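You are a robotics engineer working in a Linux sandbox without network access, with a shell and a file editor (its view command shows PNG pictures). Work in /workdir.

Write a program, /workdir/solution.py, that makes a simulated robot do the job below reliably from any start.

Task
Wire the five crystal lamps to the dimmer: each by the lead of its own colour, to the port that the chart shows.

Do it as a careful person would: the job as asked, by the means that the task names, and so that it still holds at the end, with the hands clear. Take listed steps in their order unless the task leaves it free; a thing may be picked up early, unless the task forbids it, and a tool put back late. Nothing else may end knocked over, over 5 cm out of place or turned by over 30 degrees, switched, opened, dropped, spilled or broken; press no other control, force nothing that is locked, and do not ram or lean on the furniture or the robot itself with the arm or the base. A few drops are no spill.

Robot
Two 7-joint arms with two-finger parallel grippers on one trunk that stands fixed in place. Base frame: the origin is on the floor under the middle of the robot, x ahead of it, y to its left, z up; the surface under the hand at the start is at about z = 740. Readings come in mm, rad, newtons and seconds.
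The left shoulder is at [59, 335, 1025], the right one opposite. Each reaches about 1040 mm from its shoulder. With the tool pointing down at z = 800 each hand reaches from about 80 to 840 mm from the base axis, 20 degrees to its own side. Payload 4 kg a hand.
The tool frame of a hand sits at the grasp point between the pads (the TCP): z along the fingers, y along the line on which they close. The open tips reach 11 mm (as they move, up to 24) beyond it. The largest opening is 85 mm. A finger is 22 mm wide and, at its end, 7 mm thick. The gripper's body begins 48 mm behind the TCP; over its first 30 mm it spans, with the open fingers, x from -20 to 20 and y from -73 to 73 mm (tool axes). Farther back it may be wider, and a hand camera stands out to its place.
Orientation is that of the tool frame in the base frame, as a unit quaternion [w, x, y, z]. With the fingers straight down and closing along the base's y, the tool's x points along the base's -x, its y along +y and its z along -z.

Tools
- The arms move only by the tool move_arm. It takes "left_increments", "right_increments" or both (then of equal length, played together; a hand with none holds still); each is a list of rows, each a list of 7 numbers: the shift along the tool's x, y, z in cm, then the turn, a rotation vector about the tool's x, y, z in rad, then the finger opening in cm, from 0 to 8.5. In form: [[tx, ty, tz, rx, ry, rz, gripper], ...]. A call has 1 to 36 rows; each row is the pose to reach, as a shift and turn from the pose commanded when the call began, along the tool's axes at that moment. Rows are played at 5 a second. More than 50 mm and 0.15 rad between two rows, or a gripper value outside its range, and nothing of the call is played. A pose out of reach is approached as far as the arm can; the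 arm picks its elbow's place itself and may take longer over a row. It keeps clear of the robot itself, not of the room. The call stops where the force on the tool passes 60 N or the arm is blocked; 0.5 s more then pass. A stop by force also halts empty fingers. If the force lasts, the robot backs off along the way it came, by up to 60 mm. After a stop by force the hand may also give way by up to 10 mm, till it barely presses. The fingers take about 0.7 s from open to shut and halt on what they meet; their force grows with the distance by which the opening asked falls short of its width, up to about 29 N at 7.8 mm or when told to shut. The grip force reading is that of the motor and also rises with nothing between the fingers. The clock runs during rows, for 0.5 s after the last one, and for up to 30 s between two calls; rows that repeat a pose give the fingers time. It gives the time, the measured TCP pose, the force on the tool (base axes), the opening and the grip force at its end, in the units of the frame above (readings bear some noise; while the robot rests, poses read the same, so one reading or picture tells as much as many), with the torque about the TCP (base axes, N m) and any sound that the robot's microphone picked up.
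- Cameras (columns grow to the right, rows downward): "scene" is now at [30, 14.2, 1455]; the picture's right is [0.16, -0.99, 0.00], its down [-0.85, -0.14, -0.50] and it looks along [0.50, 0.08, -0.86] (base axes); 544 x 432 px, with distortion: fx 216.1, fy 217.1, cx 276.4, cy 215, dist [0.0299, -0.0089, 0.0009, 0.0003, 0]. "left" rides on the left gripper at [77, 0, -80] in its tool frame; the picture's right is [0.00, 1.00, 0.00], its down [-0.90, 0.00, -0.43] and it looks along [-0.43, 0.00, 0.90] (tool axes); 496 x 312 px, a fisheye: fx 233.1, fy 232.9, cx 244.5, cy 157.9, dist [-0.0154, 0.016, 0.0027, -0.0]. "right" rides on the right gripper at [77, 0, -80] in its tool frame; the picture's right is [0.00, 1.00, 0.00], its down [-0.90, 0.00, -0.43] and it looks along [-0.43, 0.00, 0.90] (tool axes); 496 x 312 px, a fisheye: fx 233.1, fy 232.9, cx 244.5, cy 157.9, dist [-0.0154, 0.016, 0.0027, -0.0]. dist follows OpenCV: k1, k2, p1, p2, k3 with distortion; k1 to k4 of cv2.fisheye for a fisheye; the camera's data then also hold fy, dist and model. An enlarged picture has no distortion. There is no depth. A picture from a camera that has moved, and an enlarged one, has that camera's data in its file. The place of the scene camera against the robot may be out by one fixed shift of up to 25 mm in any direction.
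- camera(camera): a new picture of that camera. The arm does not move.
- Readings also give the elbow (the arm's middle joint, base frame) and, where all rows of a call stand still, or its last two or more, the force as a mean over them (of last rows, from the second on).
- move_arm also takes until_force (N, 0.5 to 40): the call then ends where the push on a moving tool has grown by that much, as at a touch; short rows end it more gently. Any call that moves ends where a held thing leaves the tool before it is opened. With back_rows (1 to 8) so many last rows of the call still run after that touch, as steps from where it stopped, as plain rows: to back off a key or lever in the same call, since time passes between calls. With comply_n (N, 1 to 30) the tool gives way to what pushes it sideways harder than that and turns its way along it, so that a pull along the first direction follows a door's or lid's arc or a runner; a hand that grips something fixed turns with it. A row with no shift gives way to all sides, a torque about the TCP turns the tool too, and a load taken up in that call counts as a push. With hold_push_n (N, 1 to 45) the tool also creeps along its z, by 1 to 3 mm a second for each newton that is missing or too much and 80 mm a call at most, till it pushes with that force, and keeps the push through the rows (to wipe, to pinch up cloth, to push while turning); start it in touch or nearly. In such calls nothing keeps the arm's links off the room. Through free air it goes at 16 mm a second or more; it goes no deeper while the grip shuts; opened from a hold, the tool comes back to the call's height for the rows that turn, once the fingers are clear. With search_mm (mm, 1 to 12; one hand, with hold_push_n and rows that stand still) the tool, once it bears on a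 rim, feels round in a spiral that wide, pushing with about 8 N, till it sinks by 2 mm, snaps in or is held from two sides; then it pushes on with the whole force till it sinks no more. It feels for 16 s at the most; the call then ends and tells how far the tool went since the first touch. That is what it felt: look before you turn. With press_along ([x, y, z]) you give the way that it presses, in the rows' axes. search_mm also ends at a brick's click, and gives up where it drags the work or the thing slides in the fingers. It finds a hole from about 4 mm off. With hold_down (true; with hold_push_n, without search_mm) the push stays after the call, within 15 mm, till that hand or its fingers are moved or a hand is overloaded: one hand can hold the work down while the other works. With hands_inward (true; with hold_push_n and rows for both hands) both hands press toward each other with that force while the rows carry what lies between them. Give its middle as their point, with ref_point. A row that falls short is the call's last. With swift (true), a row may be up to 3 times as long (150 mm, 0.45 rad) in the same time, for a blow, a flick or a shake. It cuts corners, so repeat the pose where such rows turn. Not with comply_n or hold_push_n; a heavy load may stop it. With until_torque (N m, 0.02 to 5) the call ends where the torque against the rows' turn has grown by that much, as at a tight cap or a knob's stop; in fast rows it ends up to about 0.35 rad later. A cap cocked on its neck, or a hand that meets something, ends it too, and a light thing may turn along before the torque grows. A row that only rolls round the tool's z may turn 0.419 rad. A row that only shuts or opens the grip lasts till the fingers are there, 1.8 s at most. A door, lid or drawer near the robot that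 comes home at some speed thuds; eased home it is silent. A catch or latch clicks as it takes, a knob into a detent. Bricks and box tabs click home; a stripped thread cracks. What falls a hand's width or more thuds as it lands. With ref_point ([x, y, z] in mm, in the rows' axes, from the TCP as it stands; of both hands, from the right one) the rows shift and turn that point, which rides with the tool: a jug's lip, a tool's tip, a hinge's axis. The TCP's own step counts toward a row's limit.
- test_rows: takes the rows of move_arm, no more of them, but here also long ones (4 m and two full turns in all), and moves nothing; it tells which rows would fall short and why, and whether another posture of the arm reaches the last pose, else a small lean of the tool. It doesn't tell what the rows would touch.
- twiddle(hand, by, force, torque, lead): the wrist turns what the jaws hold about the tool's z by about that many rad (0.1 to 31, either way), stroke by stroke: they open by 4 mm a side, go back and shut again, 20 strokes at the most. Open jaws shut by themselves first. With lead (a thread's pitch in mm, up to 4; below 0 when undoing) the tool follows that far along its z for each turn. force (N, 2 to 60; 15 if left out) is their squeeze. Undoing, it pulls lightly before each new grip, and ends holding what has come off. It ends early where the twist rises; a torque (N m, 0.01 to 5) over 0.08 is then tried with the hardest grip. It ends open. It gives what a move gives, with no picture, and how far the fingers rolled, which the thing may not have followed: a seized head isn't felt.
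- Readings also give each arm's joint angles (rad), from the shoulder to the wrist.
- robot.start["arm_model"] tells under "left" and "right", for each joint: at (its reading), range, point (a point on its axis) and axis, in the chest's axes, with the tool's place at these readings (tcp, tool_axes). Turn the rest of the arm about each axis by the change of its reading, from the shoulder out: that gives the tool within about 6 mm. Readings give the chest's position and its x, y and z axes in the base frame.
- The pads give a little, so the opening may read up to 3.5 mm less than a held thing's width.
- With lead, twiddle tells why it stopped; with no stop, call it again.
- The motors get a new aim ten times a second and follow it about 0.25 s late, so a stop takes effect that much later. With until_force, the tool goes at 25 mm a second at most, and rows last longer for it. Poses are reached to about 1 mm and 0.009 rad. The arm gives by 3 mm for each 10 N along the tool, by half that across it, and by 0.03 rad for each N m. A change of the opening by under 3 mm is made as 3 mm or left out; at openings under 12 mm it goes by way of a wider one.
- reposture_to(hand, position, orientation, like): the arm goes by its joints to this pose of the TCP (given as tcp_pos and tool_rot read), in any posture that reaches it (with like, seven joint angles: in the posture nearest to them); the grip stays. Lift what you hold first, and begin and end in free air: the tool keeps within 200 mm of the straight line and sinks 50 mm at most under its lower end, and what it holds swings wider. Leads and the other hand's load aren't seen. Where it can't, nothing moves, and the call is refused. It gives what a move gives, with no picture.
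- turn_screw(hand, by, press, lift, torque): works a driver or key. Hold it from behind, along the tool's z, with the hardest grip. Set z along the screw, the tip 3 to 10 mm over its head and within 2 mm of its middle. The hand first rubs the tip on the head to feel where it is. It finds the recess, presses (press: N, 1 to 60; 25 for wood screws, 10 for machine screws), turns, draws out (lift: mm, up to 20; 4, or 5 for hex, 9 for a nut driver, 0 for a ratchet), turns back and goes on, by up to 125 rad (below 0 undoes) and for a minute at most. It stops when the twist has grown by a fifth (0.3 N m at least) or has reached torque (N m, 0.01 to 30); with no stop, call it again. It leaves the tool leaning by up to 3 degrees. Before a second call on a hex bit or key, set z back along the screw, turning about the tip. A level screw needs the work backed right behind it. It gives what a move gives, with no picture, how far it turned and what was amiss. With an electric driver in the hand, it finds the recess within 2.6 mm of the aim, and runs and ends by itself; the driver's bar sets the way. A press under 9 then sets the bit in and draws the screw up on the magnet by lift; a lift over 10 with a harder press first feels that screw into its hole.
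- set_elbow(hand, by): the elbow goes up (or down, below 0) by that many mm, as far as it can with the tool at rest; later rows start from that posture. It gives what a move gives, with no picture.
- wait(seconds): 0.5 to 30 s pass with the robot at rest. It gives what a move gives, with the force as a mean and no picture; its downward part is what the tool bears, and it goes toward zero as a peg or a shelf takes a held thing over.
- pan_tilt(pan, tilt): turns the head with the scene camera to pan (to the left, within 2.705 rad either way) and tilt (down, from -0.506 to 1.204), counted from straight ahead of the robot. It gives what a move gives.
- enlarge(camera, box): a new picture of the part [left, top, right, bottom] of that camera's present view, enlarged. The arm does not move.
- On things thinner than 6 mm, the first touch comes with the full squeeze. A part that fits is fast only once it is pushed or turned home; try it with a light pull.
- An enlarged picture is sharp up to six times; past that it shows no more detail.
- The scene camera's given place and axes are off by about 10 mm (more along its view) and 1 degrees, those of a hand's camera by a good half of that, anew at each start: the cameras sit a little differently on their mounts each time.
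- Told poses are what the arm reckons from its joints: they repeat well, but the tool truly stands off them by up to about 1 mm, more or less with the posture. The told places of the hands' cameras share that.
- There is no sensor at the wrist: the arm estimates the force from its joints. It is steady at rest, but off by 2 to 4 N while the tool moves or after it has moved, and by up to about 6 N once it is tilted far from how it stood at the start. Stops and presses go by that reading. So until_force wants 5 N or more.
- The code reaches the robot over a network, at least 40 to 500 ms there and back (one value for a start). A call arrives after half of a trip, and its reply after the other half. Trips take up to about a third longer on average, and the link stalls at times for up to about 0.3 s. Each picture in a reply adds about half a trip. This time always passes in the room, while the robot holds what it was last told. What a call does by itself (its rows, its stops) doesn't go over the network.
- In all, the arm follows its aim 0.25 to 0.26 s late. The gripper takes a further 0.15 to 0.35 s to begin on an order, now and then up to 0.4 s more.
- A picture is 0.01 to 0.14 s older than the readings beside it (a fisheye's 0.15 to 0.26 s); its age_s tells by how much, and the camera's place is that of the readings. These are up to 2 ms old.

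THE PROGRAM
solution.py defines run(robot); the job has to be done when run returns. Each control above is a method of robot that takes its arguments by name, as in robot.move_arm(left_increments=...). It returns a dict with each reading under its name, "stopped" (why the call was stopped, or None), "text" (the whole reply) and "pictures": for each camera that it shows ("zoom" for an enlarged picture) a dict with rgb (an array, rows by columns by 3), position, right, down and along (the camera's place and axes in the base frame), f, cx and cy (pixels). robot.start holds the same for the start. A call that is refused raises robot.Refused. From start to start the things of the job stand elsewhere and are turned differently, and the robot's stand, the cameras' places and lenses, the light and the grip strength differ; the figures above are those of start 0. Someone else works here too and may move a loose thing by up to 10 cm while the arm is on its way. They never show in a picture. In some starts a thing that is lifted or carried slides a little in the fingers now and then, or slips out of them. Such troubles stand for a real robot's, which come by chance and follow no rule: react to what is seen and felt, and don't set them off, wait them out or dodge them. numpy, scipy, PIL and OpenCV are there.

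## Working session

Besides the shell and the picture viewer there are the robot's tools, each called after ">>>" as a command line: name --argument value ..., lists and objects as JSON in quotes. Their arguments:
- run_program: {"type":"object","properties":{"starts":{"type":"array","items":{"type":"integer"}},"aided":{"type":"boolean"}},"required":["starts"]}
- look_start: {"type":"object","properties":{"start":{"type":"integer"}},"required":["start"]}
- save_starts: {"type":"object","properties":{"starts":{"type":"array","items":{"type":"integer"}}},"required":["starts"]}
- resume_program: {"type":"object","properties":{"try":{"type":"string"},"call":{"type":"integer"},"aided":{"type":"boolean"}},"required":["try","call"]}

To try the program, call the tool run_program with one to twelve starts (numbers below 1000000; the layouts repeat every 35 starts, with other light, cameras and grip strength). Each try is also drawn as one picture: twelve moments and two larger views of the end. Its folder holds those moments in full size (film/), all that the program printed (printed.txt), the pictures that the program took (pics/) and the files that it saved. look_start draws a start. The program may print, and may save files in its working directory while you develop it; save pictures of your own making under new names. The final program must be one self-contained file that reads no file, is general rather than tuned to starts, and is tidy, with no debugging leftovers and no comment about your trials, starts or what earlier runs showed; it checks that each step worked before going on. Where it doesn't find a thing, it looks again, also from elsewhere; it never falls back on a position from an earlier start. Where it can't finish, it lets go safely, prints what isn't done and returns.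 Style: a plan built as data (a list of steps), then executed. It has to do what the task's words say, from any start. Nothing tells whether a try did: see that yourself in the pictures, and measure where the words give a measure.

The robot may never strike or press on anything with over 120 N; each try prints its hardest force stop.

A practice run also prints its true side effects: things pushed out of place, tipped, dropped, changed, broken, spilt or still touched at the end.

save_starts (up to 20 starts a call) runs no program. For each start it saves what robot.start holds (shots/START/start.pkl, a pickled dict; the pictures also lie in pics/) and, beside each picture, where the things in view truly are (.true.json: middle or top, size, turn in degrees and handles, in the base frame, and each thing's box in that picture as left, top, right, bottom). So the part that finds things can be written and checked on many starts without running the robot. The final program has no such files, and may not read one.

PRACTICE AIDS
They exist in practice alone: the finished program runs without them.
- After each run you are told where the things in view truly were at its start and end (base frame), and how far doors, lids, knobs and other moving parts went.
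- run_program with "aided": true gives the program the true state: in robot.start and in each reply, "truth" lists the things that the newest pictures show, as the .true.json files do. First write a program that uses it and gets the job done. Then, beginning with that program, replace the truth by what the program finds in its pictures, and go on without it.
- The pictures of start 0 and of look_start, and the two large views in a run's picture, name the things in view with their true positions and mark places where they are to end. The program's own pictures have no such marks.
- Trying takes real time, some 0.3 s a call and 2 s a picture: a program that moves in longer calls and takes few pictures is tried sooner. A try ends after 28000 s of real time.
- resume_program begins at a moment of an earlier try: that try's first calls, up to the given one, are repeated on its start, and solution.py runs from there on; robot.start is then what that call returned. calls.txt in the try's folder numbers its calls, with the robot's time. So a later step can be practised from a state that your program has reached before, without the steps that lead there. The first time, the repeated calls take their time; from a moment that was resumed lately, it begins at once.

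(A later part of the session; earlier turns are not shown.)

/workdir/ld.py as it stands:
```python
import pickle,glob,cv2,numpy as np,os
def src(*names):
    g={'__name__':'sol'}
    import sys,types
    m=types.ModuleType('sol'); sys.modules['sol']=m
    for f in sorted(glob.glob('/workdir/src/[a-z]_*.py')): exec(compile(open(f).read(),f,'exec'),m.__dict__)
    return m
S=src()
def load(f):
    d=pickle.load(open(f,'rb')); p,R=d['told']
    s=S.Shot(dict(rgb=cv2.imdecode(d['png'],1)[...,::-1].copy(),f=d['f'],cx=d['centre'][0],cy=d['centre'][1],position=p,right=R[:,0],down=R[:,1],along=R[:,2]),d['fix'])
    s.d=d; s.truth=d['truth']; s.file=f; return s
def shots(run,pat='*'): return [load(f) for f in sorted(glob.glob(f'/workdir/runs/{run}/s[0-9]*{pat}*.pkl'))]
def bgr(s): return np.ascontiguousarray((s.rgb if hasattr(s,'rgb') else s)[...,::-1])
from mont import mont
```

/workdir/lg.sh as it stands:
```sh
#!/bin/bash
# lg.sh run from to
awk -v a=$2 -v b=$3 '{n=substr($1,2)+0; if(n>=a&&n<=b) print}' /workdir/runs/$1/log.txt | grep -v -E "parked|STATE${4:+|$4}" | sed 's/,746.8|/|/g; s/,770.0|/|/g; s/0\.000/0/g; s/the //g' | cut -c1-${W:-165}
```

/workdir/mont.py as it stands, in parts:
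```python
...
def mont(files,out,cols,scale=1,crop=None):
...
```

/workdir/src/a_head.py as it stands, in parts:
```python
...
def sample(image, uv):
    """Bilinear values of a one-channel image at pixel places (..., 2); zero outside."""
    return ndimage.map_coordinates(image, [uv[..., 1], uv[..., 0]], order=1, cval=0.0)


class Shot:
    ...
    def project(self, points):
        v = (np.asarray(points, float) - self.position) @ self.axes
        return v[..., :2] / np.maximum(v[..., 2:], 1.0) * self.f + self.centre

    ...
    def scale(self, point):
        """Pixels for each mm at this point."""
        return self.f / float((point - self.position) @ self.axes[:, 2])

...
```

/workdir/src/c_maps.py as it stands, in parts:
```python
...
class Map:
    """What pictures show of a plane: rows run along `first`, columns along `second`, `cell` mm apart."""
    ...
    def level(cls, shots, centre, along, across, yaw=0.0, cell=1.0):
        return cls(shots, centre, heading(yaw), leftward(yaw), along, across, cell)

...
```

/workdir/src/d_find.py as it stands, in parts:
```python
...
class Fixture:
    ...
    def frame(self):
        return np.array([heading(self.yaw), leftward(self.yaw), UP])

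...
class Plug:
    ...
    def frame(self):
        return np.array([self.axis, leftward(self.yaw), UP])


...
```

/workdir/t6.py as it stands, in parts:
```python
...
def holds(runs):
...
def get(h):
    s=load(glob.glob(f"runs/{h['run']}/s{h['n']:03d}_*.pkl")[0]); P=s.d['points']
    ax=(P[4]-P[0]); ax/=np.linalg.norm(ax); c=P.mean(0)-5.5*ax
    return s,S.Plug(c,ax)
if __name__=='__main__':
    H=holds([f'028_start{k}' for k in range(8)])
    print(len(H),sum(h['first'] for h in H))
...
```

View /workdir/v/b.png

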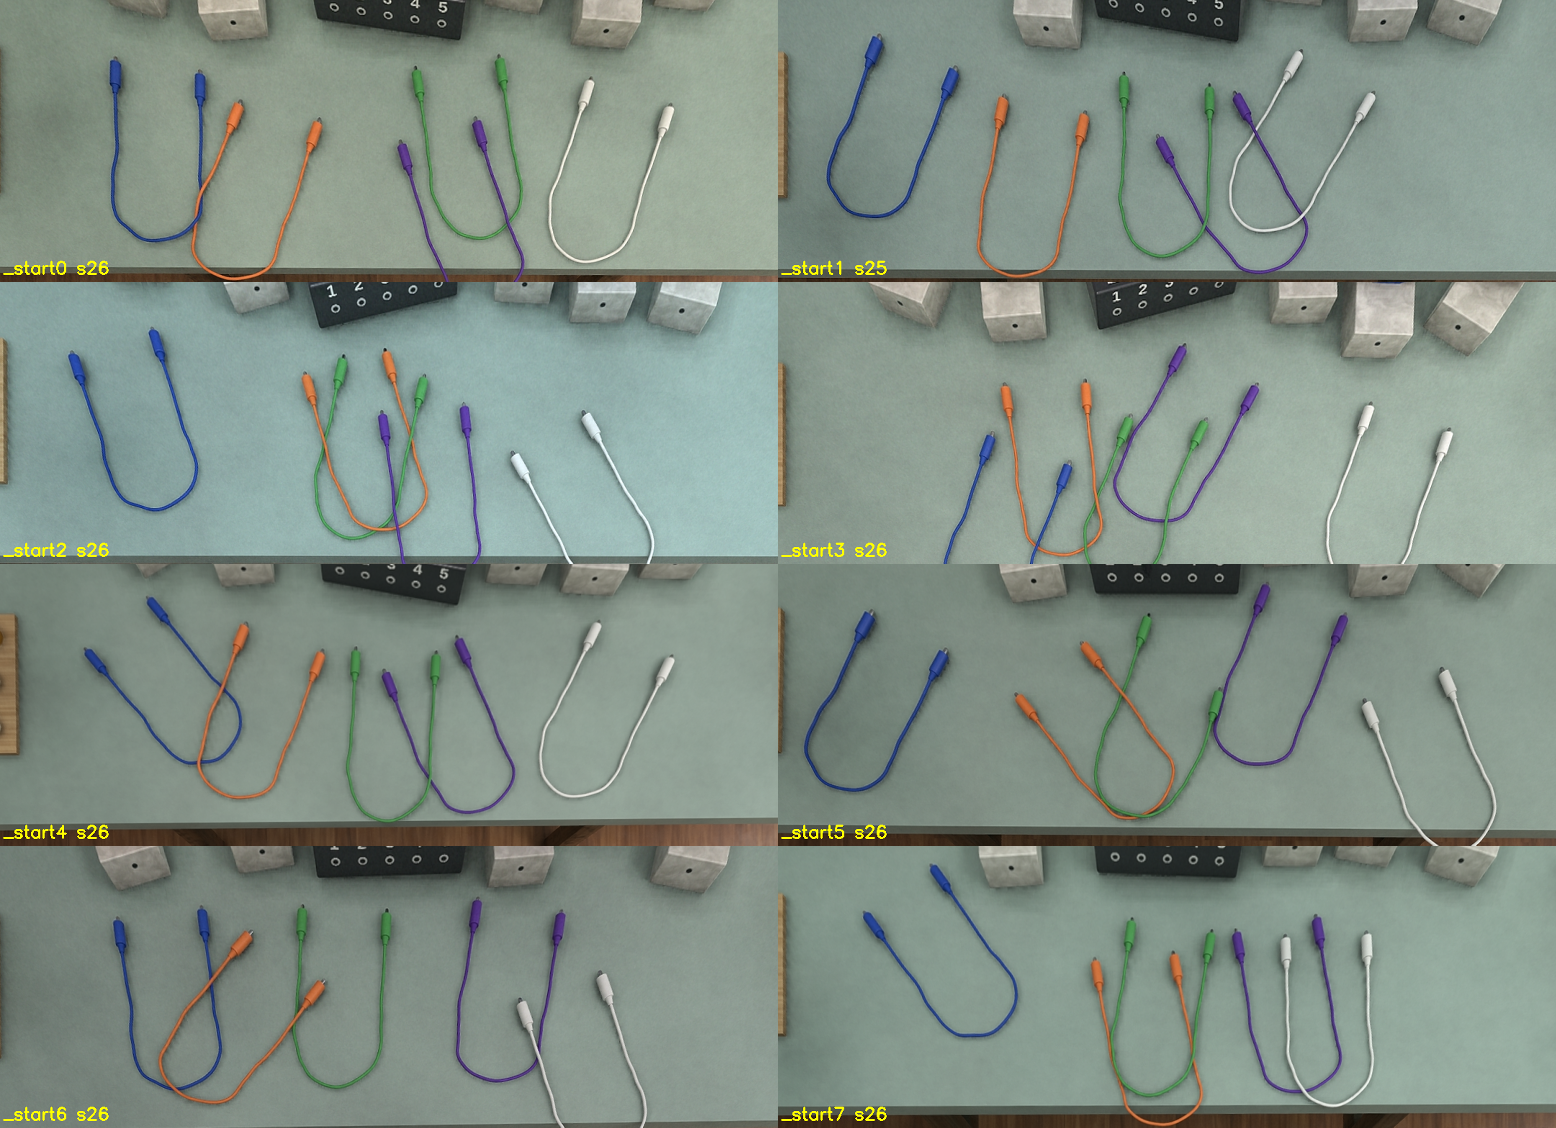

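View /workdir/v/a.png

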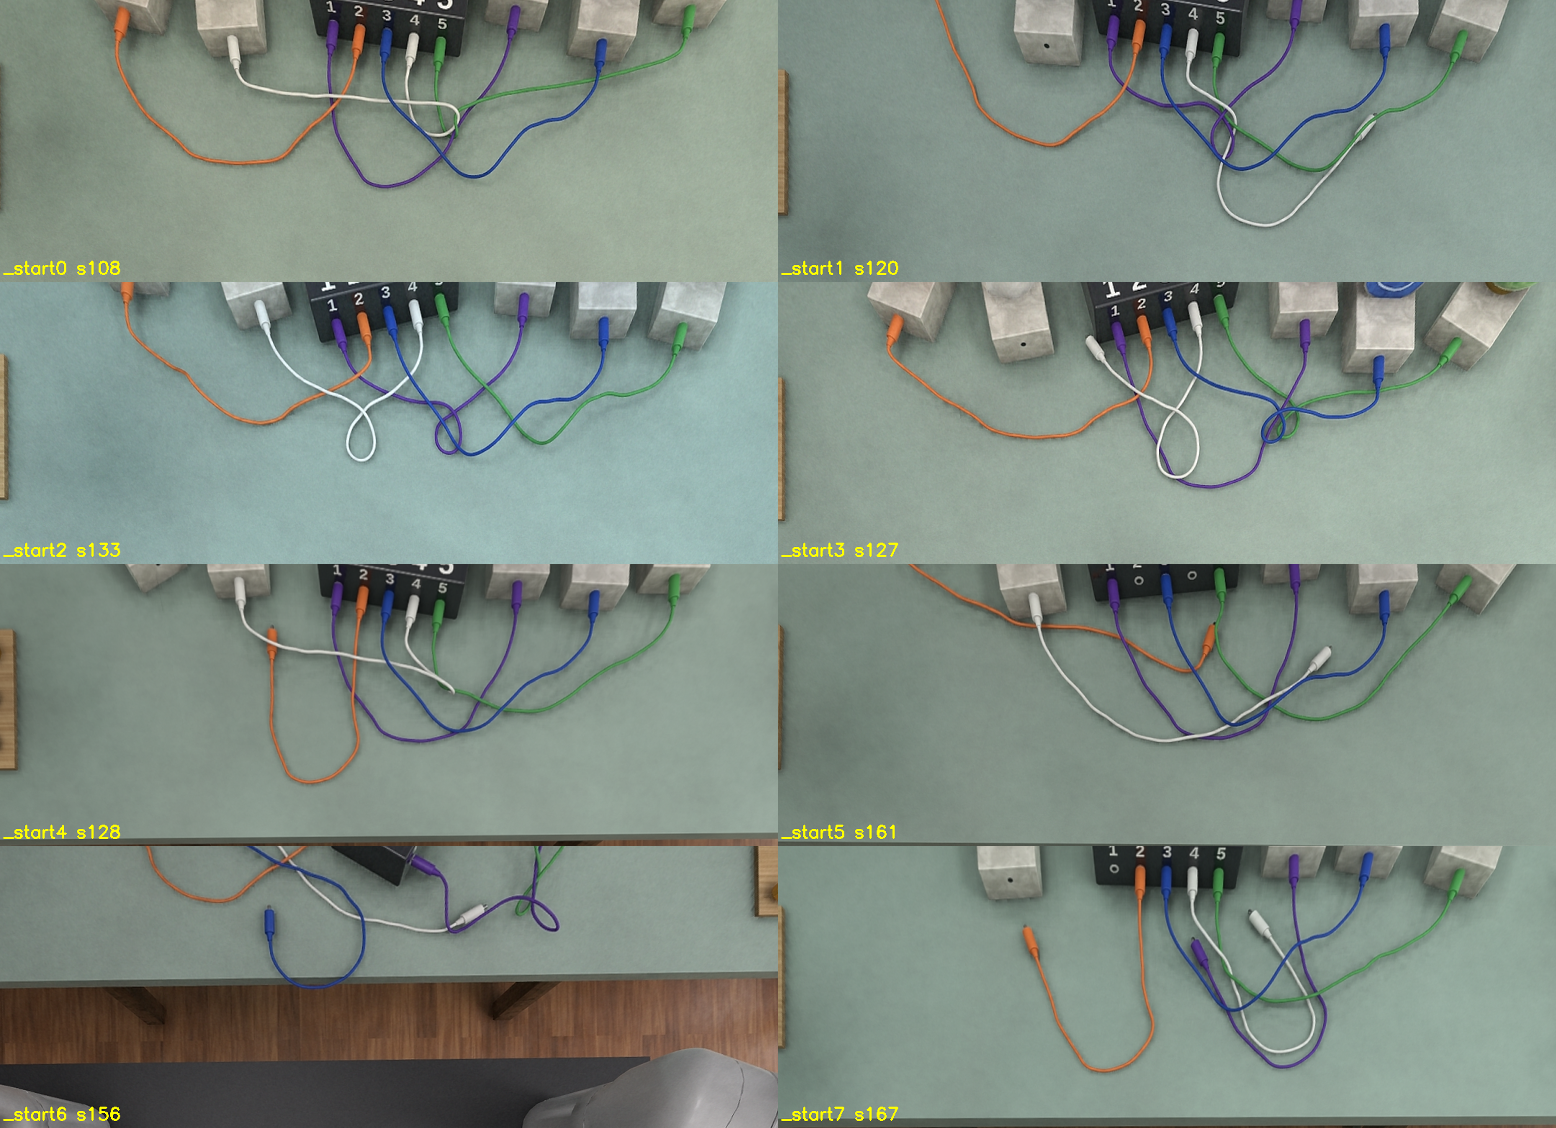

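```bash
cd /workdir; for k in 0 1 2 3 4 5 6 7; do echo "== $k"; grep -E "examine|options|shut|TROUBLE|RESULT|spot|HEARD|MOVED" runs/028_start$k/log.txt | awk '
/examine/{if(l)print l; l=$1" "$2" "$5" "$6$7$8" "$13; next}
/options/{o=$0; sub(/.*options /,"",o); gsub(/\.0/,"",o); split(o,a," "); l=l" opt"a[1]; next}
/shut/{l=l" "$8$9$10" w"$11; next}
/RESULT/{l=l" =>"$9$10" "$12; next}
/spot/{l=l" spot"$5; next}
/TROUBLE/{o=$0; sub(/.*TROUBLE /,"",o); l=l" !"substr(o,1,50); next}
/HEARD/{l=l" "$6$7;next}
/MOVED/{l=l" MV"$5;next}
END{print l}' | sed 's/,746.8|/|/g; s/the //g; s/\.000//g' | cut -c1-170; done
```

```text
== 0
c54 s29 green <lt0.1y0.0 (532.6,-1.4|7.5) opt[[000 b-1a0r-0.7> w13.6 =>port5 True
c83 s36 green <rt0.1y0.0 (551.2,-117.6|15.0) opt[[000 b-1a0r-0.7> w13.6 =>itslamp True
c111 s43 purple <rt0.1y0.0 (483.2,-113.6|15.0) opt[[0.75 b-1a0r-0.7> w13.6 =>itslamp True
c140 s50 purple <lt0.1y0.0 (435.2,34.4|45.0) opt[[000 b-1a0r-0.7> w13.6 =>port1 True
c167 s57 orange <lt0.1y0.0 (462.0,142.4|-15.0) opt[[000 b-1a0r-0.7> w13.6 =>port2 True
c194 s64 orange <lt0.1y0.0 (502.2,262.7|-22.5) opt[[000 b-1a0r-0.7> w13.6 =>itslamp True
c224 s71 white <rt0.1y0.0 (518.2,-235.3|-15.0) opt[[000 b-1a0r-0.7> w13.6 =>port4 True
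c252 s78 white <lt0.34y0.0 (487.2,-354.1|-45.0) opt[[000 b-1a0r-0.7> w13.6 =>itslamp True
c283 s85 blue <lt0.1y-0.4 (581.2,311.9|7.5) opt[[000 b-1a0r-0.7> w13.3 =>port3 True MVdimmer
c310 s92 blue <lt0.34y0.0 (548.2,418.0|45.0) opt[[80.5 b2a0r4.5> w13.3 spot(568.2,338.0|0.0)
c326 s97 blue <lt0.34y0.0 (572.2,350.0|30.0) opt[[000 b-1a0r-0.7> w13.6 =>itslamp False spot(520.2,266.0|22.9) !blue lead in its lamp did not go home
c364 s104 blue <rt0.26y0.0 (520.2,270.0|30.0) opt[[000 b-1a0r-0.7> w13.6 =>itslamp True
== 1
c52 s28 green <rt0.1y0.0 (612.4,-26.0|0.0) opt[[000 b-1a0r-0.7> w13.1 =>port5 True
c83 s35 green <rt0.1y0.0 (628.2,92.1|-7.5) opt[[000 b-1a0r-0.7> w13.4 =>itslamp True
c112 s42 purple <rt0.1y0.0 (592.2,-75.9|37.5) opt[[161 b72a-1r-0.7> w3.2 spot(590.2,-15.9|0.0)
c127 s46 purple <lt0.1y0.0 (598.2,-7.9|0.0) opt[[000 b-1a0r-0.7> w13.1 =>port1 True
c155 s53 purple <rt0.1y0.0 (554.9,104.8|22.5) opt[[000 b-1a0r-0.7> w13.4 =>itslamp True
c182 s60 orange <lt0.1y0.0 (574.9,150.8|-7.5) opt[[000 b-1a0r-0.7> w13.4 =>port2 True
c209 s67 orange <lt0.17y0.0 (605.7,267.0|15.0) opt[[000 b-1a0r-0.7> w13.4 =>itslamp True
c237 s74 white <rt0.1y0.0 (675.7,-173.0|-60.0) opt[[000 b-1a0r-0.7> w13.4 =>port4 True
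c265 s81 white <lt0.1y0.0 (672.6,639.7|97.5) opt[[70.2 !there is no room for fingers
c271 s85 white <lt0.1y0.0 (672.6,639.7|97.5) opt[[114.2 !there is no room for fingers
c277 s89 white <lt0.1y0.0 (672.6,639.7|97.5) opt[[93.5 !there is no room for fingers
c283 s93 white <lt0.1y0.0 (672.6,639.7|97.5) opt[[32.8 !there is no room for fingers
c289 s97 blue <lt0.1y0.0 (636.6,331.7|-22.5) opt[[000 b-1a0r-0.7> w13.4 =>port3 True MVdimmer
c318 s104 blue <lt0.1y0.0 (676.6,419.0|52.5) opt[[000 b-1a0r-0.7> w13.4 spot(516.6,285.0|22.9)
c334 s109 blue <rt0.26y0.0 (520.6,287.0|52.5) opt[[000 b-1a0r-0.7> w13.4 =>itslamp False spot(528.6,249.0|0.0) !blue lead in its lamp did not go home
c371 s116 blue <rt0.17y0.0 (532.6,251.0|45.0) opt[[000 b-1a0r-0.7> w13.1 =>itslamp True
== 2
c54 s29 green <lt0.1y0.0 (559.5,40.2|-15.0) opt[[000 b-1a0r-0.7> w13.6 =>port5 True
c82 s36 green <rt0.1y0.2 (588.5,153.5|-15.0) opt[[000 b-1a0r-0.7> w13.6 =>itslamp True
c110 s43 purple <rt0.1y0.0 (562.5,-22.5|37.5) opt[[146.2 b2a0r4.5> w13.3 spot(608.5,-72.5|0.0)
c126 s48 purple <rt0.1y0.0 (612.5,-70.5|0.0) opt[[000 b-1a0r-0.7> w13.6 =>itslamp True
c160 s55 purple <rt0.1y0.4 (534.5,-70.5|-165.0) opt[[216.8 b2a0r4.5> w13.6 spot(536.5,-24.5|0.0)
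c176 s60 purple <lt0.1y0.0 (540.5,-22.5|37.5) opt[[77.2 b2a0r4.5> w13.6 spot(572.5,23.5|0.0)
c192 s65 purple <lt0.1y0.0 (576.5,25.5|45.0) opt[[000 b-1a0r-0.7> w13.6 =>port1 True
c222 s72 orange <lt0.1y0.0 (563.0,195.2|15.0) opt[[000 b-1a0r-0.7> w13.6 =>port2 True
c249 s79 orange <lt0.1y0.0 (600.7,85.3|22.5) opt[[64.5 b60a-1r-0.7> w2.4 spot(572.7,167.3|0.0)
c264 s83 orange <lt0.1y0.0 (556.7,73.3|7.5) opt[[77 b2a0r4.5> w13.6 spot(572.7,179.3|0.0)
c280 s88 orange <lt0.1y0.0 (580.7,175.3|30.0) opt[[000 b-1a0r-0.7> w13.6 =>itslamp True
c313 s95 white <lt0.1y0.0 (460.7,-118.7|15.0) opt[[000 b-1a0r-0.7> w13.6 =>port4 True
c342 s102 white <lt0.1y0.0 (529.5,-210.5|-37.5) opt[[000 b-1a0r-0.7> w13.6 =>itslamp True
c369 s109 blue <lt0.1y0.0 (607.5,403.5|22.5) opt[[192.5 b22a0r4.5> w0 !blue plug was not gripped cleanly
c380 s113 blue <lt0.1y0.0 (611.5,407.5|30.0) opt[[185 b48a-1r-0.7> w3.2 spot(573.5,431.5|0.0)
c395 s117 blue <lt0.1y0.0 (579.5,429.5|7.5) opt[[000 b-1a0r-0.7> w13.6 =>port3 True MVdimmer
c425 s124 blue <lt0.1y0.0 (571.8,441.4|67.5) opt[[000 b-1a0r-0.7> w13.6 spot(461.8,337.4|34.4)
c441 s129 blue <rt0.26y-0.2 (465.8,339.4|67.5) opt[[000 b-1a0r-0.7> w13.6 =>itslamp True
== 3
c54 s29 green <rt0.1y0.0 (432.8,-116.9|-22.5) opt[[000 b-1a0r-0.7> w13.6 =>port5 True
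c81 s36 green <rt0.1y0.0 (444.3,-10.7|-22.5) opt[[81.2 b2a0r4.5> w13.2 spot(432.3,-84.7|0.0)
c97 s41 green <rt0.1y0.0 (444.3,-70.7|0.0) opt[[124.8 b2a0r4.5> w13.2 spot(444.3,-108.7|0.0)
c113 s46 green <rt0.1y0.0 (448.3,-104.7|-15.0) opt[[12.2 b-1a0r-0.7> w13.2 =>itslamp True
c142 s53 purple <lt0.1y0.0 (544.3,-94.7|-22.5) opt[[000 b-1a0r-0.7> w13.6 =>port1 True
c171 s60 purple <rt0.1y0.0 (480.3,-192.2|-22.5) opt[[000 b-1a0r-0.7> w13.2 =>itslamp True
c200 s67 orange <rt0.1y-0.2 (518.3,-190.2|67.5) opt[[148.2 b2a0r4.5> w13.6 !orange plug does not sit cleanly in finger
c212 s72 orange <lt0.1y0.0 (428.3,91.8|67.5) opt[[000 b-1a0r-0.7> w13.2 thud =>itslamp True
c241 s79 orange <lt0.1y0.0 (482.3,-116.2|-52.5) opt[[000 b-1a0r-0.7> w13.6 =>port2 True
c269 s86 white <rt0.1y0.0 (456.4,-350.5|-22.5) opt[[000 b-1a0r-0.7> w13.6 =>port4 True
c297 s93 white <rt0.1y0.0 (422.3,-460.7|-75.0) opt[[000 b-1a0r-0.7> w13.6 =>itslamp True
c327 s100 blue <rt0.1y0.0 (432.3,195.3|15.0) opt[[000 b-1a0r-0.7> w13.6 =>port3 True MVdimmer
c354 s107 blue <lt0.1y0.0 (527.0,143.7|37.5) opt[[205.2 b72a-7r-0.7> w3.2 pop spot(549.0,57.7|0.0)
c369 s111 blue <rt0.1y0.0 (547.0,55.7|7.5) opt[[269.2 b2a0r4.5> w0 !blue plug was not gripped cleanly
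c380 s115 blue <rt0.1y0.0 (547.0,57.7|7.5) opt[[215.2 b2a0r4.5> w8.4 !blue plug was not gripped cleanly
c391 s119 blue <rt0.1y0.0 (549.0,55.7|7.5) opt[[197.2 b12a0r4.5> w12.0 !blue plug was not gripped cleanly
c402 s123 blue <rt0.1y0.0 (549.0,55.7|7.5) opt[[000 b-1a0r-0.7> w13.6 =>itslamp True
== 4
c54 s29 green <rt0.1y0.0 (505.0,-85.3|0.0) opt[[000 b-1a0r-0.7> w13.3 =>port5 True
c84 s36 green <rt0.1y0.0 (513.0,26.4|-7.5) opt[[000 b-1a0r-0.7> w13.3 =>itslamp True
c114 s43 purple <rt0.1y0.0 (531.0,-123.6|22.5) opt[[10 b-1a0r-0.7> w13.6 =>itslamp True
c140 s50 purple <lt0.1y0.0 (481.0,-19.6|37.5) opt[[000 b-1a0r-0.7> w13.6 =>port1 True
c165 s57 orange <lt0.1y0.0 (545.7,183.2|-22.5) opt[[000 b-1a0r-0.7> w13.3 spot(555.7,135.2|0.0) !socket for orange lead in its lamp is not 
c185 s64 orange <lt0.1y0.0 (507.7,77.2|-22.5) opt[[000 b-1a0r-0.7> w13.6 =>port2 True
c214 s71 orange <lt0.1y0.0 (561.8,129.1|-30.0) opt[[000 b-1a0r-0.7> w13.6 spot(555.8,195.1|-0.0) !socket for orange lead in its lamp is not 
c234 s78 orange <lt0.1y0.0 (559.8,185.1|0.0) opt[[000 b2a0r4.5> w13.3 spot(555.8,135.1|0.0)
c250 s83 orange <lt0.1y0.0 (561.8,127.1|0.0) opt[[000 b2a0r4.5> w13.6 spot(555.8,171.1|0.0)
c266 s88 orange <lt0.1y0.0 (561.8,161.1|0.0) opt[[000 b2a0r4.5> w13.3 spot(555.8,207.1|5.7)
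c282 s93 orange <lt0.1y0.0 (559.8,197.1|15.0) opt[[000 b2a0r4.5> w13.3 spot(555.8,147.1|0.0)
c298 s98 white <rt0.1y0.0 (549.8,-304.9|-30.0) opt[[000 b-1a0r-0.7> w13.6 =>port4 True
c325 s105 white <rt0.17y0.0 (503.9,-408.3|-52.5) opt[[000 b-1a0r-0.7> w13.6 =>itslamp True
c357 s112 blue <lt0.1y0.0 (585.9,301.7|37.5) opt[[000 b-1a0r-0.7> w13.6 =>port3 True MVdimmer
c386 s119 blue <lt0.1y0.0 (510.0,368.2|67.5) opt[[000 b-1a0r-0.7> w13.3 spot(482.0,312.2|22.9)
c402 s124 blue <rt0.26y0.0 (490.0,300.2|52.5) opt[[000 b-1a0r-0.7> w13.6 =>itslamp True
== 5
c54 s29 green <rt0.1y0.0 (603.1,67.4|-15.0) opt[[000 b-1a0r-0.7> w13.6 =>port5 True
c83 s36 green <rt0.1y0.0 (502.1,-32.9|-15.0) opt[[62.8 b2a0r4.5> w13.2 spot(508.1,-84.9|0.0)
c99 s41 green <rt0.1y0.0 (514.1,-88.9|-15.0) opt[[000 b-1a0r-0.7> w13.2 =>itslamp True
c128 s48 purple <rt0.1y0.0 (604.1,-204.9|-22.5) opt[[000 b-1a0r-0.7> w13.6 =>itslamp True
c155 s55 purple <lt0.17y0.4 (652.1,-96.9|-30.0) opt[[000 b22a0r4.5> w0 !purple plug was not gripped cleanly
c166 s59 purple <lt0.1y0.4 (660.1,-88.9|-15.0) opt[[000 b22a0r4.5> w13.6 spot(604.1,-96.9|0.0)
c181 s63 purple <lt0.1y0.0 (604.1,-104.9|-37.5) opt[[000 b-1a0r-0.7> w13.6 =>port1 True
c212 s70 orange <lt0.1y-0.2 (584.6,-15.2|45.0) opt[[37.5 b2a0r4.5> w13.6 spot(592.6,34.8|11.5)
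c228 s75 orange <lt0.1y-0.2 (614.6,12.8|37.5) opt[[000 b-1a0r-0.7> w13.2 =>port2 False spot(589.5,47.0|22.9) !orange lead in port 2 did not go home
c263 s82 orange <lt0.1y0.0 (605.5,59.0|52.5) opt[[000 b-1a0r-0.7> w13.6 spot(581.8,142.1|0.0) !pin met nothing
c291 s89 orange <lt0.1y0.0 (487.8,178.1|75.0) opt[[000 b-1a0r-0.7> w13.6 =>itslamp True
c317 s96 orange <lt0.1y0.0 (311.8,630.1|90.0) opt[[565.2 b12a0r4.5> w0 !orange plug was not gripped cleanly
c328 s100 orange <lt0.1y0.0 (311.8,628.1|90.0) opt[[000 !there is no room for fingers
c334 s104 white <rt0.1y0.0 (483.8,-247.9|22.5) opt[[000 b-1a0r-0.7> w13.6 =>port4 False spot(481.9,-241.2|0.0) !white lead in port 4 did not go home
c367 s111 white <rt0.1y0.0 (483.9,-241.2|-7.5) opt[[000 b-1a0r-0.7> w13.6 =>port4 False spot(467.5,-252.5|0.0) !white lead in port 4 did not go home
c401 s118 white <lt0.1y0.0 (469.5,-250.5|-7.5) opt[[000 b-1a0r-0.7> w13.6 =>itslamp True
c431 s125 white <rt0.1y0.0 (503.5,-218.5|-82.5) opt[[139 b12a0r4.5> w13.2 spot(575.5,-180.5|0.0)
c447 s130 white <rt0.1y0.0 (573.5,-182.5|-45.0) opt[[000 b2a0r4.5> w13.6 spot(575.5,-180.5|-11.5)
c463 s135 white <rt0.1y0.0 (571.5,-180.5|-45.0) opt[[000 b2a0r4.5> w13.6 spot(575.5,-180.5|-11.5)
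c479 s140 white <rt0.1y0.0 (575.5,-180.5|-45.0) opt[[000 b2a0r4.5> w13.6 spot(587.5,-180.5|0.0)
c495 s145 blue <lt0.1y0.0 (553.5,351.5|-30.0) opt[[000 b-1a0r-0.7> w13.6 =>port3 True
c522 s152 blue <lt0.1y0.0 (598.1,408.3|67.5) opt[[000 b-1a0r-0.7> w13.6 spot(578.1,250.3|22.9)
c538 s157 blue <rt0.34y0.0 (584.1,254.3|30.0) opt[[000 b-1a0r-0.7> w13.6 =>itslamp True
== 6
c54 s29 green <rt0.1y0.0 (549.7,-18.4|0.0) opt[[000 b-1a0r-0.7> w13.5 =>port5 True
c80 s36 green <rt0.1y0.0 (555.3,101.5|-7.5) opt[[000 b-1a0r-0.7> w13.2 =>itslamp True
c109 s43 purple <rt0.1y0.0 (573.3,-150.5|0.0) opt[[000 b-1a0r-0.7> w13.2 =>itslamp True
c139 s50 purple <rt0.1y0.0 (551.3,-258.5|-7.5) opt[[192.5 b38a-0r-0.7> w2.6 spot(509.3,-130.5|0.0)
c154 s54 purple <lt0.1y0.0 (511.3,-116.5|30.0) opt[[000 b-1a0r-0.7> w13.2 =>port1 True
c181 s61 orange <lt0.1y0.0 (531.2,171.3|52.5) opt[[000 b-1a0r-0.7> w13.5 =>itslamp True
c210 s68 orange <rt0.1y0.0 (473.2,-150.7|-97.5) opt[[63.5 b2a0r4.5> w13.2 spot(415.2,-166.7|0.0)
c227 s73 orange <rt0.1y0.0 (441.2,-148.7|-82.5) opt[[000 b-1a0r-0.7> w13.5 !orange plug does not sit cleanly in finger
c239 s78 orange <rt0.1y0.0 (439.2,-148.7|-82.5) opt[[000 b-1a0r-0.7> w13.2 !orange plug does not sit cleanly in finger
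c251 s83 orange <rt0.1y0.0 (437.2,-146.7|-82.5) opt[[000 b2a0r4.5> w13.5 !orange plug does not sit cleanly in finger
c263 s88 orange <rt0.1y0.0 (437.2,-146.7|-82.5) opt[[000 b-1a0r-0.7> w13.2 !orange plug does not sit cleanly in finger
c275 s93 white <rt0.1y0.0 (457.2,-104.7|0.0) opt[[232.8 b2a0r4.5> w13.2 spot(391.2,-22.7|0.0) MVdimmer
c292 s98 white <lt0.1y0.0 (407.2,-40.4|15.0) opt[[000 b-1a0r-0.7> w13.5 =>itslamp True MVblue
c319 s105 white <rt0.1y0.0 (391.2,-270.4|-90.0) opt[[233.2 b2a0r4.5> w12.9 spot(367.2,-214.4|0.0) MVdimmer MVblue
c335 s110 white <rt0.1y0.0 (379.5,-264.4|-105.0) opt[[334 b12a0r4.5> w13.2 !white plug does not sit cleanly in fingers MVdimmer MVblue
c347 s115 white <rt0.1y0.0 (377.8,-266.5|-105.0) opt[[309 b12a0r4.5> w13.5 !white plug does not sit cleanly in fingers MVblue
c359 s120 white <rt0.1y0.0 (377.8,-268.5|-105.0) opt[[301.2 b12a0r4.5> w13.5 spot(349.8,-184.5|0.0) MVdimmer MVblue
c376 s125 white <lt0.26y0.4 (365.9,-218.9|-52.5) opt[[146.2 b72a18r-0.7> w0 !white plug was not gripped cleanly MVblue
c387 s129 blue <rt0.17y0.0 (531.9,231.1|7.5) opt[[000 b-1a0r-0.7> w13.5 spot(363.9,37.1|0.0) !right hand was stopped: stopped in row 11 (rig MVblue
c405 s134 blue <lt0.1y0.0 (363.9,33.1|0.0) opt[[000 b-1a0r-0.7> w13.2 spot(363.9,37.1|0.0) !socket for blue lead in port 3 is not wher MVblue
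c431 s144 blue <rt0.1y0.0 (359.9,35.1|0.0) opt[[000 b-1a0r-0.7> w13.2 spot(339.9,13.1|-22.9) !right hand was stopped: stopped in row 9 (righ MVblue
c448 s149 blue <lt0.1y0.0 (341.9,61.1|7.5) opt[[000 b-1a0r-0.7> w13.5 spot(351.9,61.1|0.0) !socket for blue lead in port 3 is not wher MVblue
== 7
c54 s29 green <rt0.1y0.0 (608.1,-83.1|-7.5) opt[[000 b-1a0r-0.7> w13.1 =>port5 True
c83 s36 green <rt0.1y0.0 (626.4,28.0|-7.5) opt[[000 b-1a0r-0.7> w13.1 =>itslamp True
c110 s43 purple <rt0.1y0.0 (630.4,-234.0|7.5) opt[[000 b-1a0r-0.7> w13.4 =>itslamp True
c139 s50 purple <lt0.1y0.0 (608.4,-122.0|0.0) opt[[153.8 b12a0r4.5> w2.9 !purple plug was not gripped cleanly
c150 s54 purple <lt0.1y0.0 (614.4,-108.0|7.5) opt[[132 b2a0r4.5> w13.4 !purple plug was not gripped cleanly
c161 s58 purple <lt0.1y0.0 (612.4,-106.0|15.0) opt[[140.8 b12a0r4.5> w12.8 spot(596.4,-74.0|17.2)
c177 s63 purple <lt0.1y0.0 (604.4,-70.0|22.5) opt[[000 b2a0r4.5> w13.4 spot(608.4,-74.0|22.9)
c193 s68 purple <lt0.1y0.0 (616.4,-70.0|22.5) opt[[000 b2a0r4.5> w13.1 spot(608.4,-74.0|22.9)
c209 s73 purple <lt0.1y0.0 (616.4,-70.0|22.5) opt[[000 b2a0r4.5> w13.1 spot(608.4,-74.0|22.9)
c225 s78 orange <lt0.1y0.0 (578.4,-38.0|7.5) opt[[000 b-1a0r-0.7> w13.4 =>port2 True
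c251 s85 orange <lt0.26y0.0 (570.0,73.8|7.5) opt[[000 b-1a0r-0.7> w13.4 spot(584.0,117.8|0.0) !socket for orange lead in its lamp is not 
c267 s90 orange <lt0.26y0.0 (592.0,115.8|7.5) opt[[000 b-1a0r-0.7> w13.4 spot(632.0,165.8|0.0) !socket for orange lead in its lamp is not 
c283 s95 orange <lt0.26y0.0 (640.0,161.8|7.5) opt[[000 b2a0r4.5> w13.1 spot(656.0,117.8|0.0)
c299 s100 orange <lt0.26y0.0 (662.0,113.8|0.0) opt[[000 b2a0r4.5> w13.1 spot(632.0,165.8|0.0)
c315 s105 orange <lt0.26y0.0 (638.0,163.8|7.5) opt[[000 b2a0r4.5> w13.1 spot(656.0,117.8|0.0)
c331 s110 orange <lt0.26y0.0 (662.0,113.8|0.0) opt[[000 b2a0r4.5> w13.1 spot(632.0,165.8|0.0)
c347 s115 white <rt0.1y0.0 (604.0,-190.2|7.5) opt[[000 b-1a0r-0.7> w13.1 =>port4 True
c376 s122 white <rt0.1y0.0 (611.4,-306.0|-7.5) opt[[212.2 b22a0r4.5> w2.6 !white plug was not gripped cleanly
c387 s126 white <rt0.1y0.0 (621.4,-318.0|-15.0) opt[[63.2 b2a0r4.5> w13.1 spot(633.4,-170.0|0.0)
c403 s131 white <rt0.1y0.0 (645.4,-166.0|37.5) opt[[000 b-1a0r-0.7> w13.4 spot(645.4,-158.0|0.0)
c419 s136 white <rt0.1y0.0 (655.4,-154.0|37.5) opt[[000 b-1a0r-0.7> w13.4 spot(645.4,-158.0|0.0)
c435 s141 white <rt0.1y0.0 (657.4,-154.0|37.5) opt[[000 b-1a0r-0.7> w13.4 spot(645.4,-158.0|0.0)
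c451 s146 white <rt0.1y0.0 (659.4,-154.0|37.5) opt[[000 b-1a0r-0.7> w13.4 spot(645.4,-158.0|0.0)
c467 s151 blue <lt0.1y0.0 (703.4,292.0|37.5) opt[[000 b-1a0r-0.7> w13.4 =>port3 True
c496 s158 blue <lt0.1y0.0 (628.2,353.7|67.5) opt[[000 b-1a0r-0.7> w13.4 spot(548.2,273.7|34.4) MVdimmer
c512 s163 blue <rt0.26y-0.2 (554.9,269.3|60.0) opt[[000 b-1a0r-0.7> w13.4 =>itslamp True MVdimmer
```

```bash
cd /workdir; cat > t7.py <<'E'
from t6 import *
H=holds([f'028_start{k}' for k in range(8)])
F=[h for h in H if h['first']]
print([(h['run'][-1],h['n'],h['col'],h['tilt'],h['d'][2]) for h in F if abs(h['tilt']-90)>1])
sel=[h for h in F if abs(h['tilt']-90)>4][:4]+[h for h in F if h['col']=='white' and h['tilt']==90][:2]+[h for h in F if h['tilt']==90][:8:4]
ims=[]
for h in sel:
    s,p=get(h)
    m=S.Map.level([s],p.centre,(-34,32),(-16,16),p.yaw,cell=0.15)
    im=np.clip(m.rgb,0,255).astype(np.uint8)[::-1,::-1,::-1].copy()
    cv2.putText(im,f"{h['run'][-1]}:{h['n']} p{h['tilt']} {h['d'][0]}",(2,14),0,0.55,(0,255,255),1); ims.append(im)
mont(ims,'v/a.png',8,0.9)
s,p=get(sel[0]); print(s.rgb.shape,s.scale(p.centre),(s.position-p.centre)@p.frame.T)
E
python3 t7.py
```

```text
[('0', 105, 'blue', 88, np.float64(0.2)), ('2', 30, 'green', 88, np.float64(0.2)), ('2', 49, 'purple', 85, np.float64(1.2)), ('2', 66, 'purple', 88, np.float64(0.2)), ('2', 89, 'orange', 84, np.float64(1.2)), ('3', 42, 'green', 92, np.float64(0.2)), ('3', 80, 'orange', 88, np.float64(0.2)), ('5', 71, 'orange', 87, np.float64(1.2)), ('5', 76, 'orange', 82, np.float64(2.2)), ('5', 83, 'orange', 81, np.float64(2.2)), ('5', 131, 'white', 87, np.float64(1.2)), ('5', 136, 'white', 88, np.float64(0.2)), ('5', 141, 'white', 88, np.float64(1.2)), ('6', 55, 'purple', 87, np.float64(0.2)), ('6', 74, 'orange', 83, np.float64(2.2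)), ('6', 79, 'orange', 82, np.float64(2.2)), ('6', 84, 'orange', 83, np.float64(2.2)), ('6', 89, 'orange', 83, np.float64(1.2))]
(496, 496, 3) 8.176800185680687 [-81.74611282  -0.10310271  94.00152976]
```

View /workdir/v/a.png

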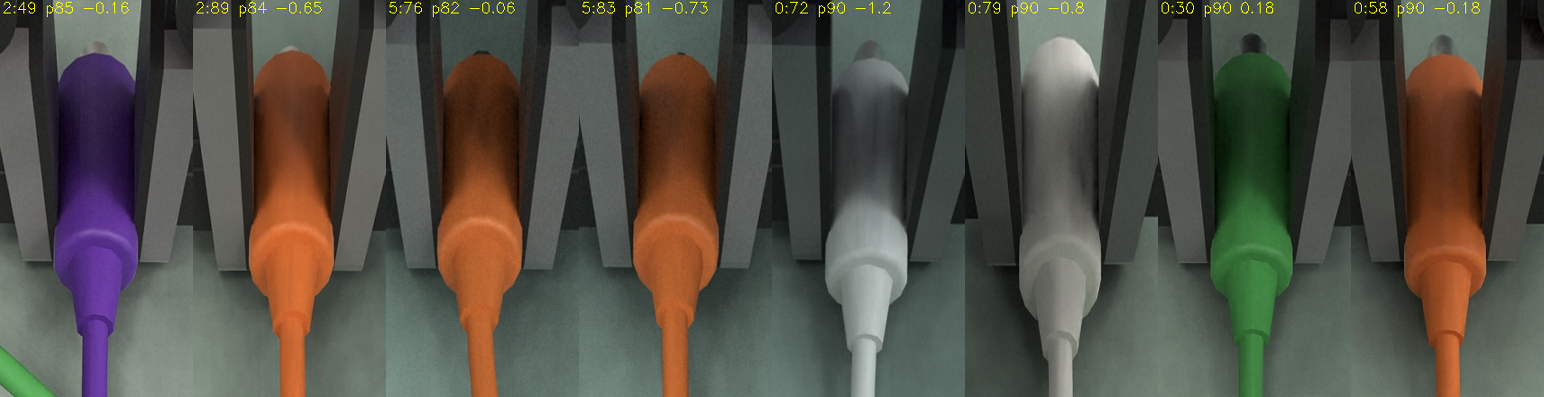

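```bash
cd /workdir; cat > t8.py <<'E'
from t6 import *
from itertools import product
import pickle
H=holds([f'028_start{k}' for k in range(8)])
F=[h for h in H if h['first']]
UP=S.UP
def rims(RIMS):
    pts=[];w=[]
    for along,radius,angles,weight in RIMS:
        for a in np.radians(angles): pts.append((along,radius*np.sin(a),radius*np.cos(a))); w.append(weight/len(angles))
    return np.array(pts),np.array(w)
def pitch_of(shot,plug,RIMS):
    pts,w=rims(RIMS)
    log=np.log(cv2.GaussianBlur(shot.rgb.astype(np.float32),(0,0),1.0)+20)
    shift,pitch=np.array(list(product(np.arange(-4,4.1,.2),np.arange(-0.12,0.24,0.01)))).T
    c,s=np.cos(pitch)[:,None],np.sin(pitch)[:,None]
    local=np.stack([shift[:,None]+c*pts[:,0]+s*pts[:,2],pts[:,1]+0*c,15.5*np.abs(s)-s*pts[:,0]+c*pts[:,2]],-1)
    P=plug.centre+local@plug.frame
    a,b=(np.stack([S.sample(log[...,k],shot.project(P+d*plug.axis)) for k in range(3)],-1) for d in (0.5,-0.5))
    score=np.minimum(np.linalg.norm(a-b,axis=-1),0.6)@w
    k=np.argmax(score); return shift[k],pitch[k],score[k]
G=[get(h) for h in F]
for name,R in dict(
  A=[(15.5,6.3,range(-40,41,10),1),(-15.5,6.3,[-135,-127,-120,-112,112,120,127,135],1),(-25.5,3.0,range(-60,61,20),0.5)],
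  B=[(15.5,6.3,range(-40,41,10),1),(-15.5,6.3,[-135,-127,-120,-112,112,120,127,135],1)],
  C=[(15.5,6.0,range(-40,41,10),1),(-15.5,6.0,[-135,-127,-120,-112,112,120,127,135],1),(-15.5,6.0,range(-45,46,15),1),(-25.5,3.0,range(-60,61,20),1)],
  ).items():
    r=np.array([(*pitch_of(s,p,R),h['tilt']-90,h['d'][0]) for h,(s,p) in zip(F,G)])
    e=np.degrees(r[:,1])+r[:,3]
    print(name,len(r),'err med %.2f'%np.median(e),'mad %.2f'%np.median(abs(e-np.median(e))),'worst',[(F[k]['run'][-1],F[k]['n'],F[k]['col'][:2],round(e[k],1),r[k,3]) for k in np.argsort(-abs(e-np.median(e)))[:7]],'shift',np.median(r[:,0]-r[:,4]).round(2),np.std(r[:,0]-r[:,4]).round(2))
    print('   ',[(int(-t),round(np.degrees(p),1)) for p,t in r[:,[1,3]] if abs(t)>2])
E
python3 t8.py | sed 's/np.float64//g'
```

```text
A 129 err med 1.15 mad 0.57 worst [('6', 74, 'or', (-12.2), (-7.0)), ('6', 79, 'or', (-12.0), (-8.0)), ('6', 84, 'or', (-11.6), (-7.0)), ('6', 111, 'wh', (13.2), (0.0)), ('4', 125, 'bl', (8.0), (0.0)), ('5', 126, 'wh', (-5.2), (0.0)), ('2', 56, 'pu', (-4.0), (0.0))] shift 0.31 0.93
    [(5, (5.7)), (6, (6.9)), (3, (4.6)), (8, (9.2)), (9, (9.7)), (3, (1.1)), (3, (4.0)), (7, (-5.2)), (8, (-4.0)), (7, (-4.6)), (7, (12.0))]
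B 129 err med 1.72 mad 1.15 worst [('6', 79, 'or', (-12.0), (-8.0)), ('6', 74, 'or', (-11.6), (-7.0)), ('6', 84, 'or', (-11.6), (-7.0)), ('2', 56, 'pu', (13.2), (0.0)), ('4', 125, 'bl', (8.0), (0.0)), ('5', 126, 'wh', (-4.6), (0.0)), ('2', 61, 'pu', (-3.6), (1.0))] shift 0.14 1.08
    [(5, (5.7)), (6, (6.9)), (3, (4.6)), (8, (9.2)), (9, (10.3)), (3, (0.6)), (3, (4.6)), (7, (-4.6)), (8, (-4.0)), (7, (-4.6)), (7, (12.0))]
C 129 err med 0.29 mad 0.29 worst [('6', 111, 'wh', (8.6), (0.0)), ('6', 99, 'wh', (-6.9), (0.0)), ('2', 61, 'pu', (-4.7), (1.0)), ('2', 56, 'pu', (-4.6), (0.0)), ('6', 106, 'wh', (-4.6), (0.0)), ('6', 94, 'wh', (4.0), (0.0)), ('5', 141, 'wh', (-3.1), (-2.0))] shift 0.59 1.05
    [(5, (5.7)), (6, (5.7)), (3, (3.4)), (8, (8.0)), (9, (8.6)), (3, (3.4)), (3, (2.9)), (7, (5.2)), (8, (9.7)), (7, (6.3)), (7, (9.2))]
```

```bash
cd /workdir; awk '/^def restore/{f=1} f' solution.py | tail -n +7; ./lg.sh 030_start4 0 9999 | grep -E " to |RESULT|lined|press|  p " | head -34
```

```text
def run(robot):
    job = Job(_hook(robot)); rig = job.rig
    job.survey(); job.study_chart(); job.calibrate("right"); job.align_head()
    key = min({(654, 35): 5, (670, 84): 2, (606, -21): 4}.items(), key=lambda kv: flat_distance(kv[0], job.dimmer.centre))[1]
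    colour, where = {5: ("white", (485, -248)), 2: ("purple", (517, -24)), 4: ("green", (496, -86))}[key]
    _n = note
    def quiet(*a):
        if any(w in str(a[0]) for w in ("TRIAL", "TROUBLE", "HEARD", "hold", "pull", "hole")): _n(*a)
    globals()["note"] = quiet
    plan = [(4, 9, 0), (4, 13, 0), (4, 13, 0.05), ("purple", 9, 0), ("purple", 13, 0.05), ("blue", 9, 0), ("blue", 13, 0.05), (5, 10, 0.025), (4, 5, 0)]
    for target, D, pitch in plan:
        end = End(colour, target) if isinstance(target, int) else End(target)
        table = job.overview()
        try:
            opts = [(c + 5 * flat_distance(p.centre, where), p, g) for p in job.loose_plugs(table, colour) for c, g in job.approaches(p, end) if g.hand == "right" and job.serves(g, end)]
            _, plug, grip = min(opts, key=lambda o: o[0])
            plug, near = job.examine(colour, plug, grip)
            grip = job.pick(colour, plug, near, grip)
            job.sight_socket(end, grip)
            fx = job.fixture(end); real = end.colour; end2 = end
            _ch = job.check_hold; job.check_hold = lambda c, g, p: _ch(colour, g, p)
            job.line_up(end, grip); job.check_hold = _ch
            home = grip.pose(job.seat(end)); pin = job.seat(end).centre + 16 * fx.frame[0]
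            push = Push(rig, "right", home, fx.frame)
            push.through((-13, 0, 0.3)); f0 = fx.frame @ rig.force("right")
            mouth = push.touch(0.3)
            sp = np.column_stack([np.linspace(mouth + 2.5, mouth + 5, 8), circle(4.0, 8) + [0, 0.8]])
            push.through(*sp, (mouth + 5, 0, 0.5))
            aim, y, z, rows = mouth + 5, 0.0, 0.5, []
            while not push.snapped and aim < 24 and push.depth < mouth + 14:
                f = fx.frame @ rig.force("right") - f0
                rows.append((round(push.depth, 1), *np.round(f).astype(int).tolist()))
                want = np.clip(0.9 * (-f[0] - 4), 0, D)
                y += 0.5 * f[1]; z -= np.clip(0.7 * (want - f[2]), -2, 3)
                aim += 1.3
                R = Rotation.from_rotvec(pitch * want / D * fx.frame[1]).as_matrix()
                push.home = pin + R @ (home[0] - pin), R @ home[1]
                push.through((aim, y, z))
            note("TRIAL", target, D, pitch, grip.tilt, push.snapped, "mouth", mouth, "depth", push.depth, str(rows[-6:]).replace(" ", ""))
            back = push.depth; start = back
            push.through((back, y / 2, -3))
            push.home = home
            for k in range(14):
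                back -= 3; push.through((back, 0, -5 if push.depth > start - 7 else 0))
                if push.depth < start - 16: break
            shot = rig.look("right", block(fx.socket(end.port or 3), fx.yaw, (-60, 25), (-60, 60), (-30, 40)))
            held = replace(job.seat(end), centre=job.seat(end).centre + rig.pose("right")[0] - home[0])
            note("   pull", push.depth, truth(shot, colour, held), truth(shot, "dimmer" if end.port else "lamp"))
        except Trouble as t:
            note("TROUBLE", t)
        if rig.opening["right"] == 0:
            spot = job.free_spot(table, plug, grip, End(colour, 4)); job.lay_down(grip, spot); where = spot.centre
```

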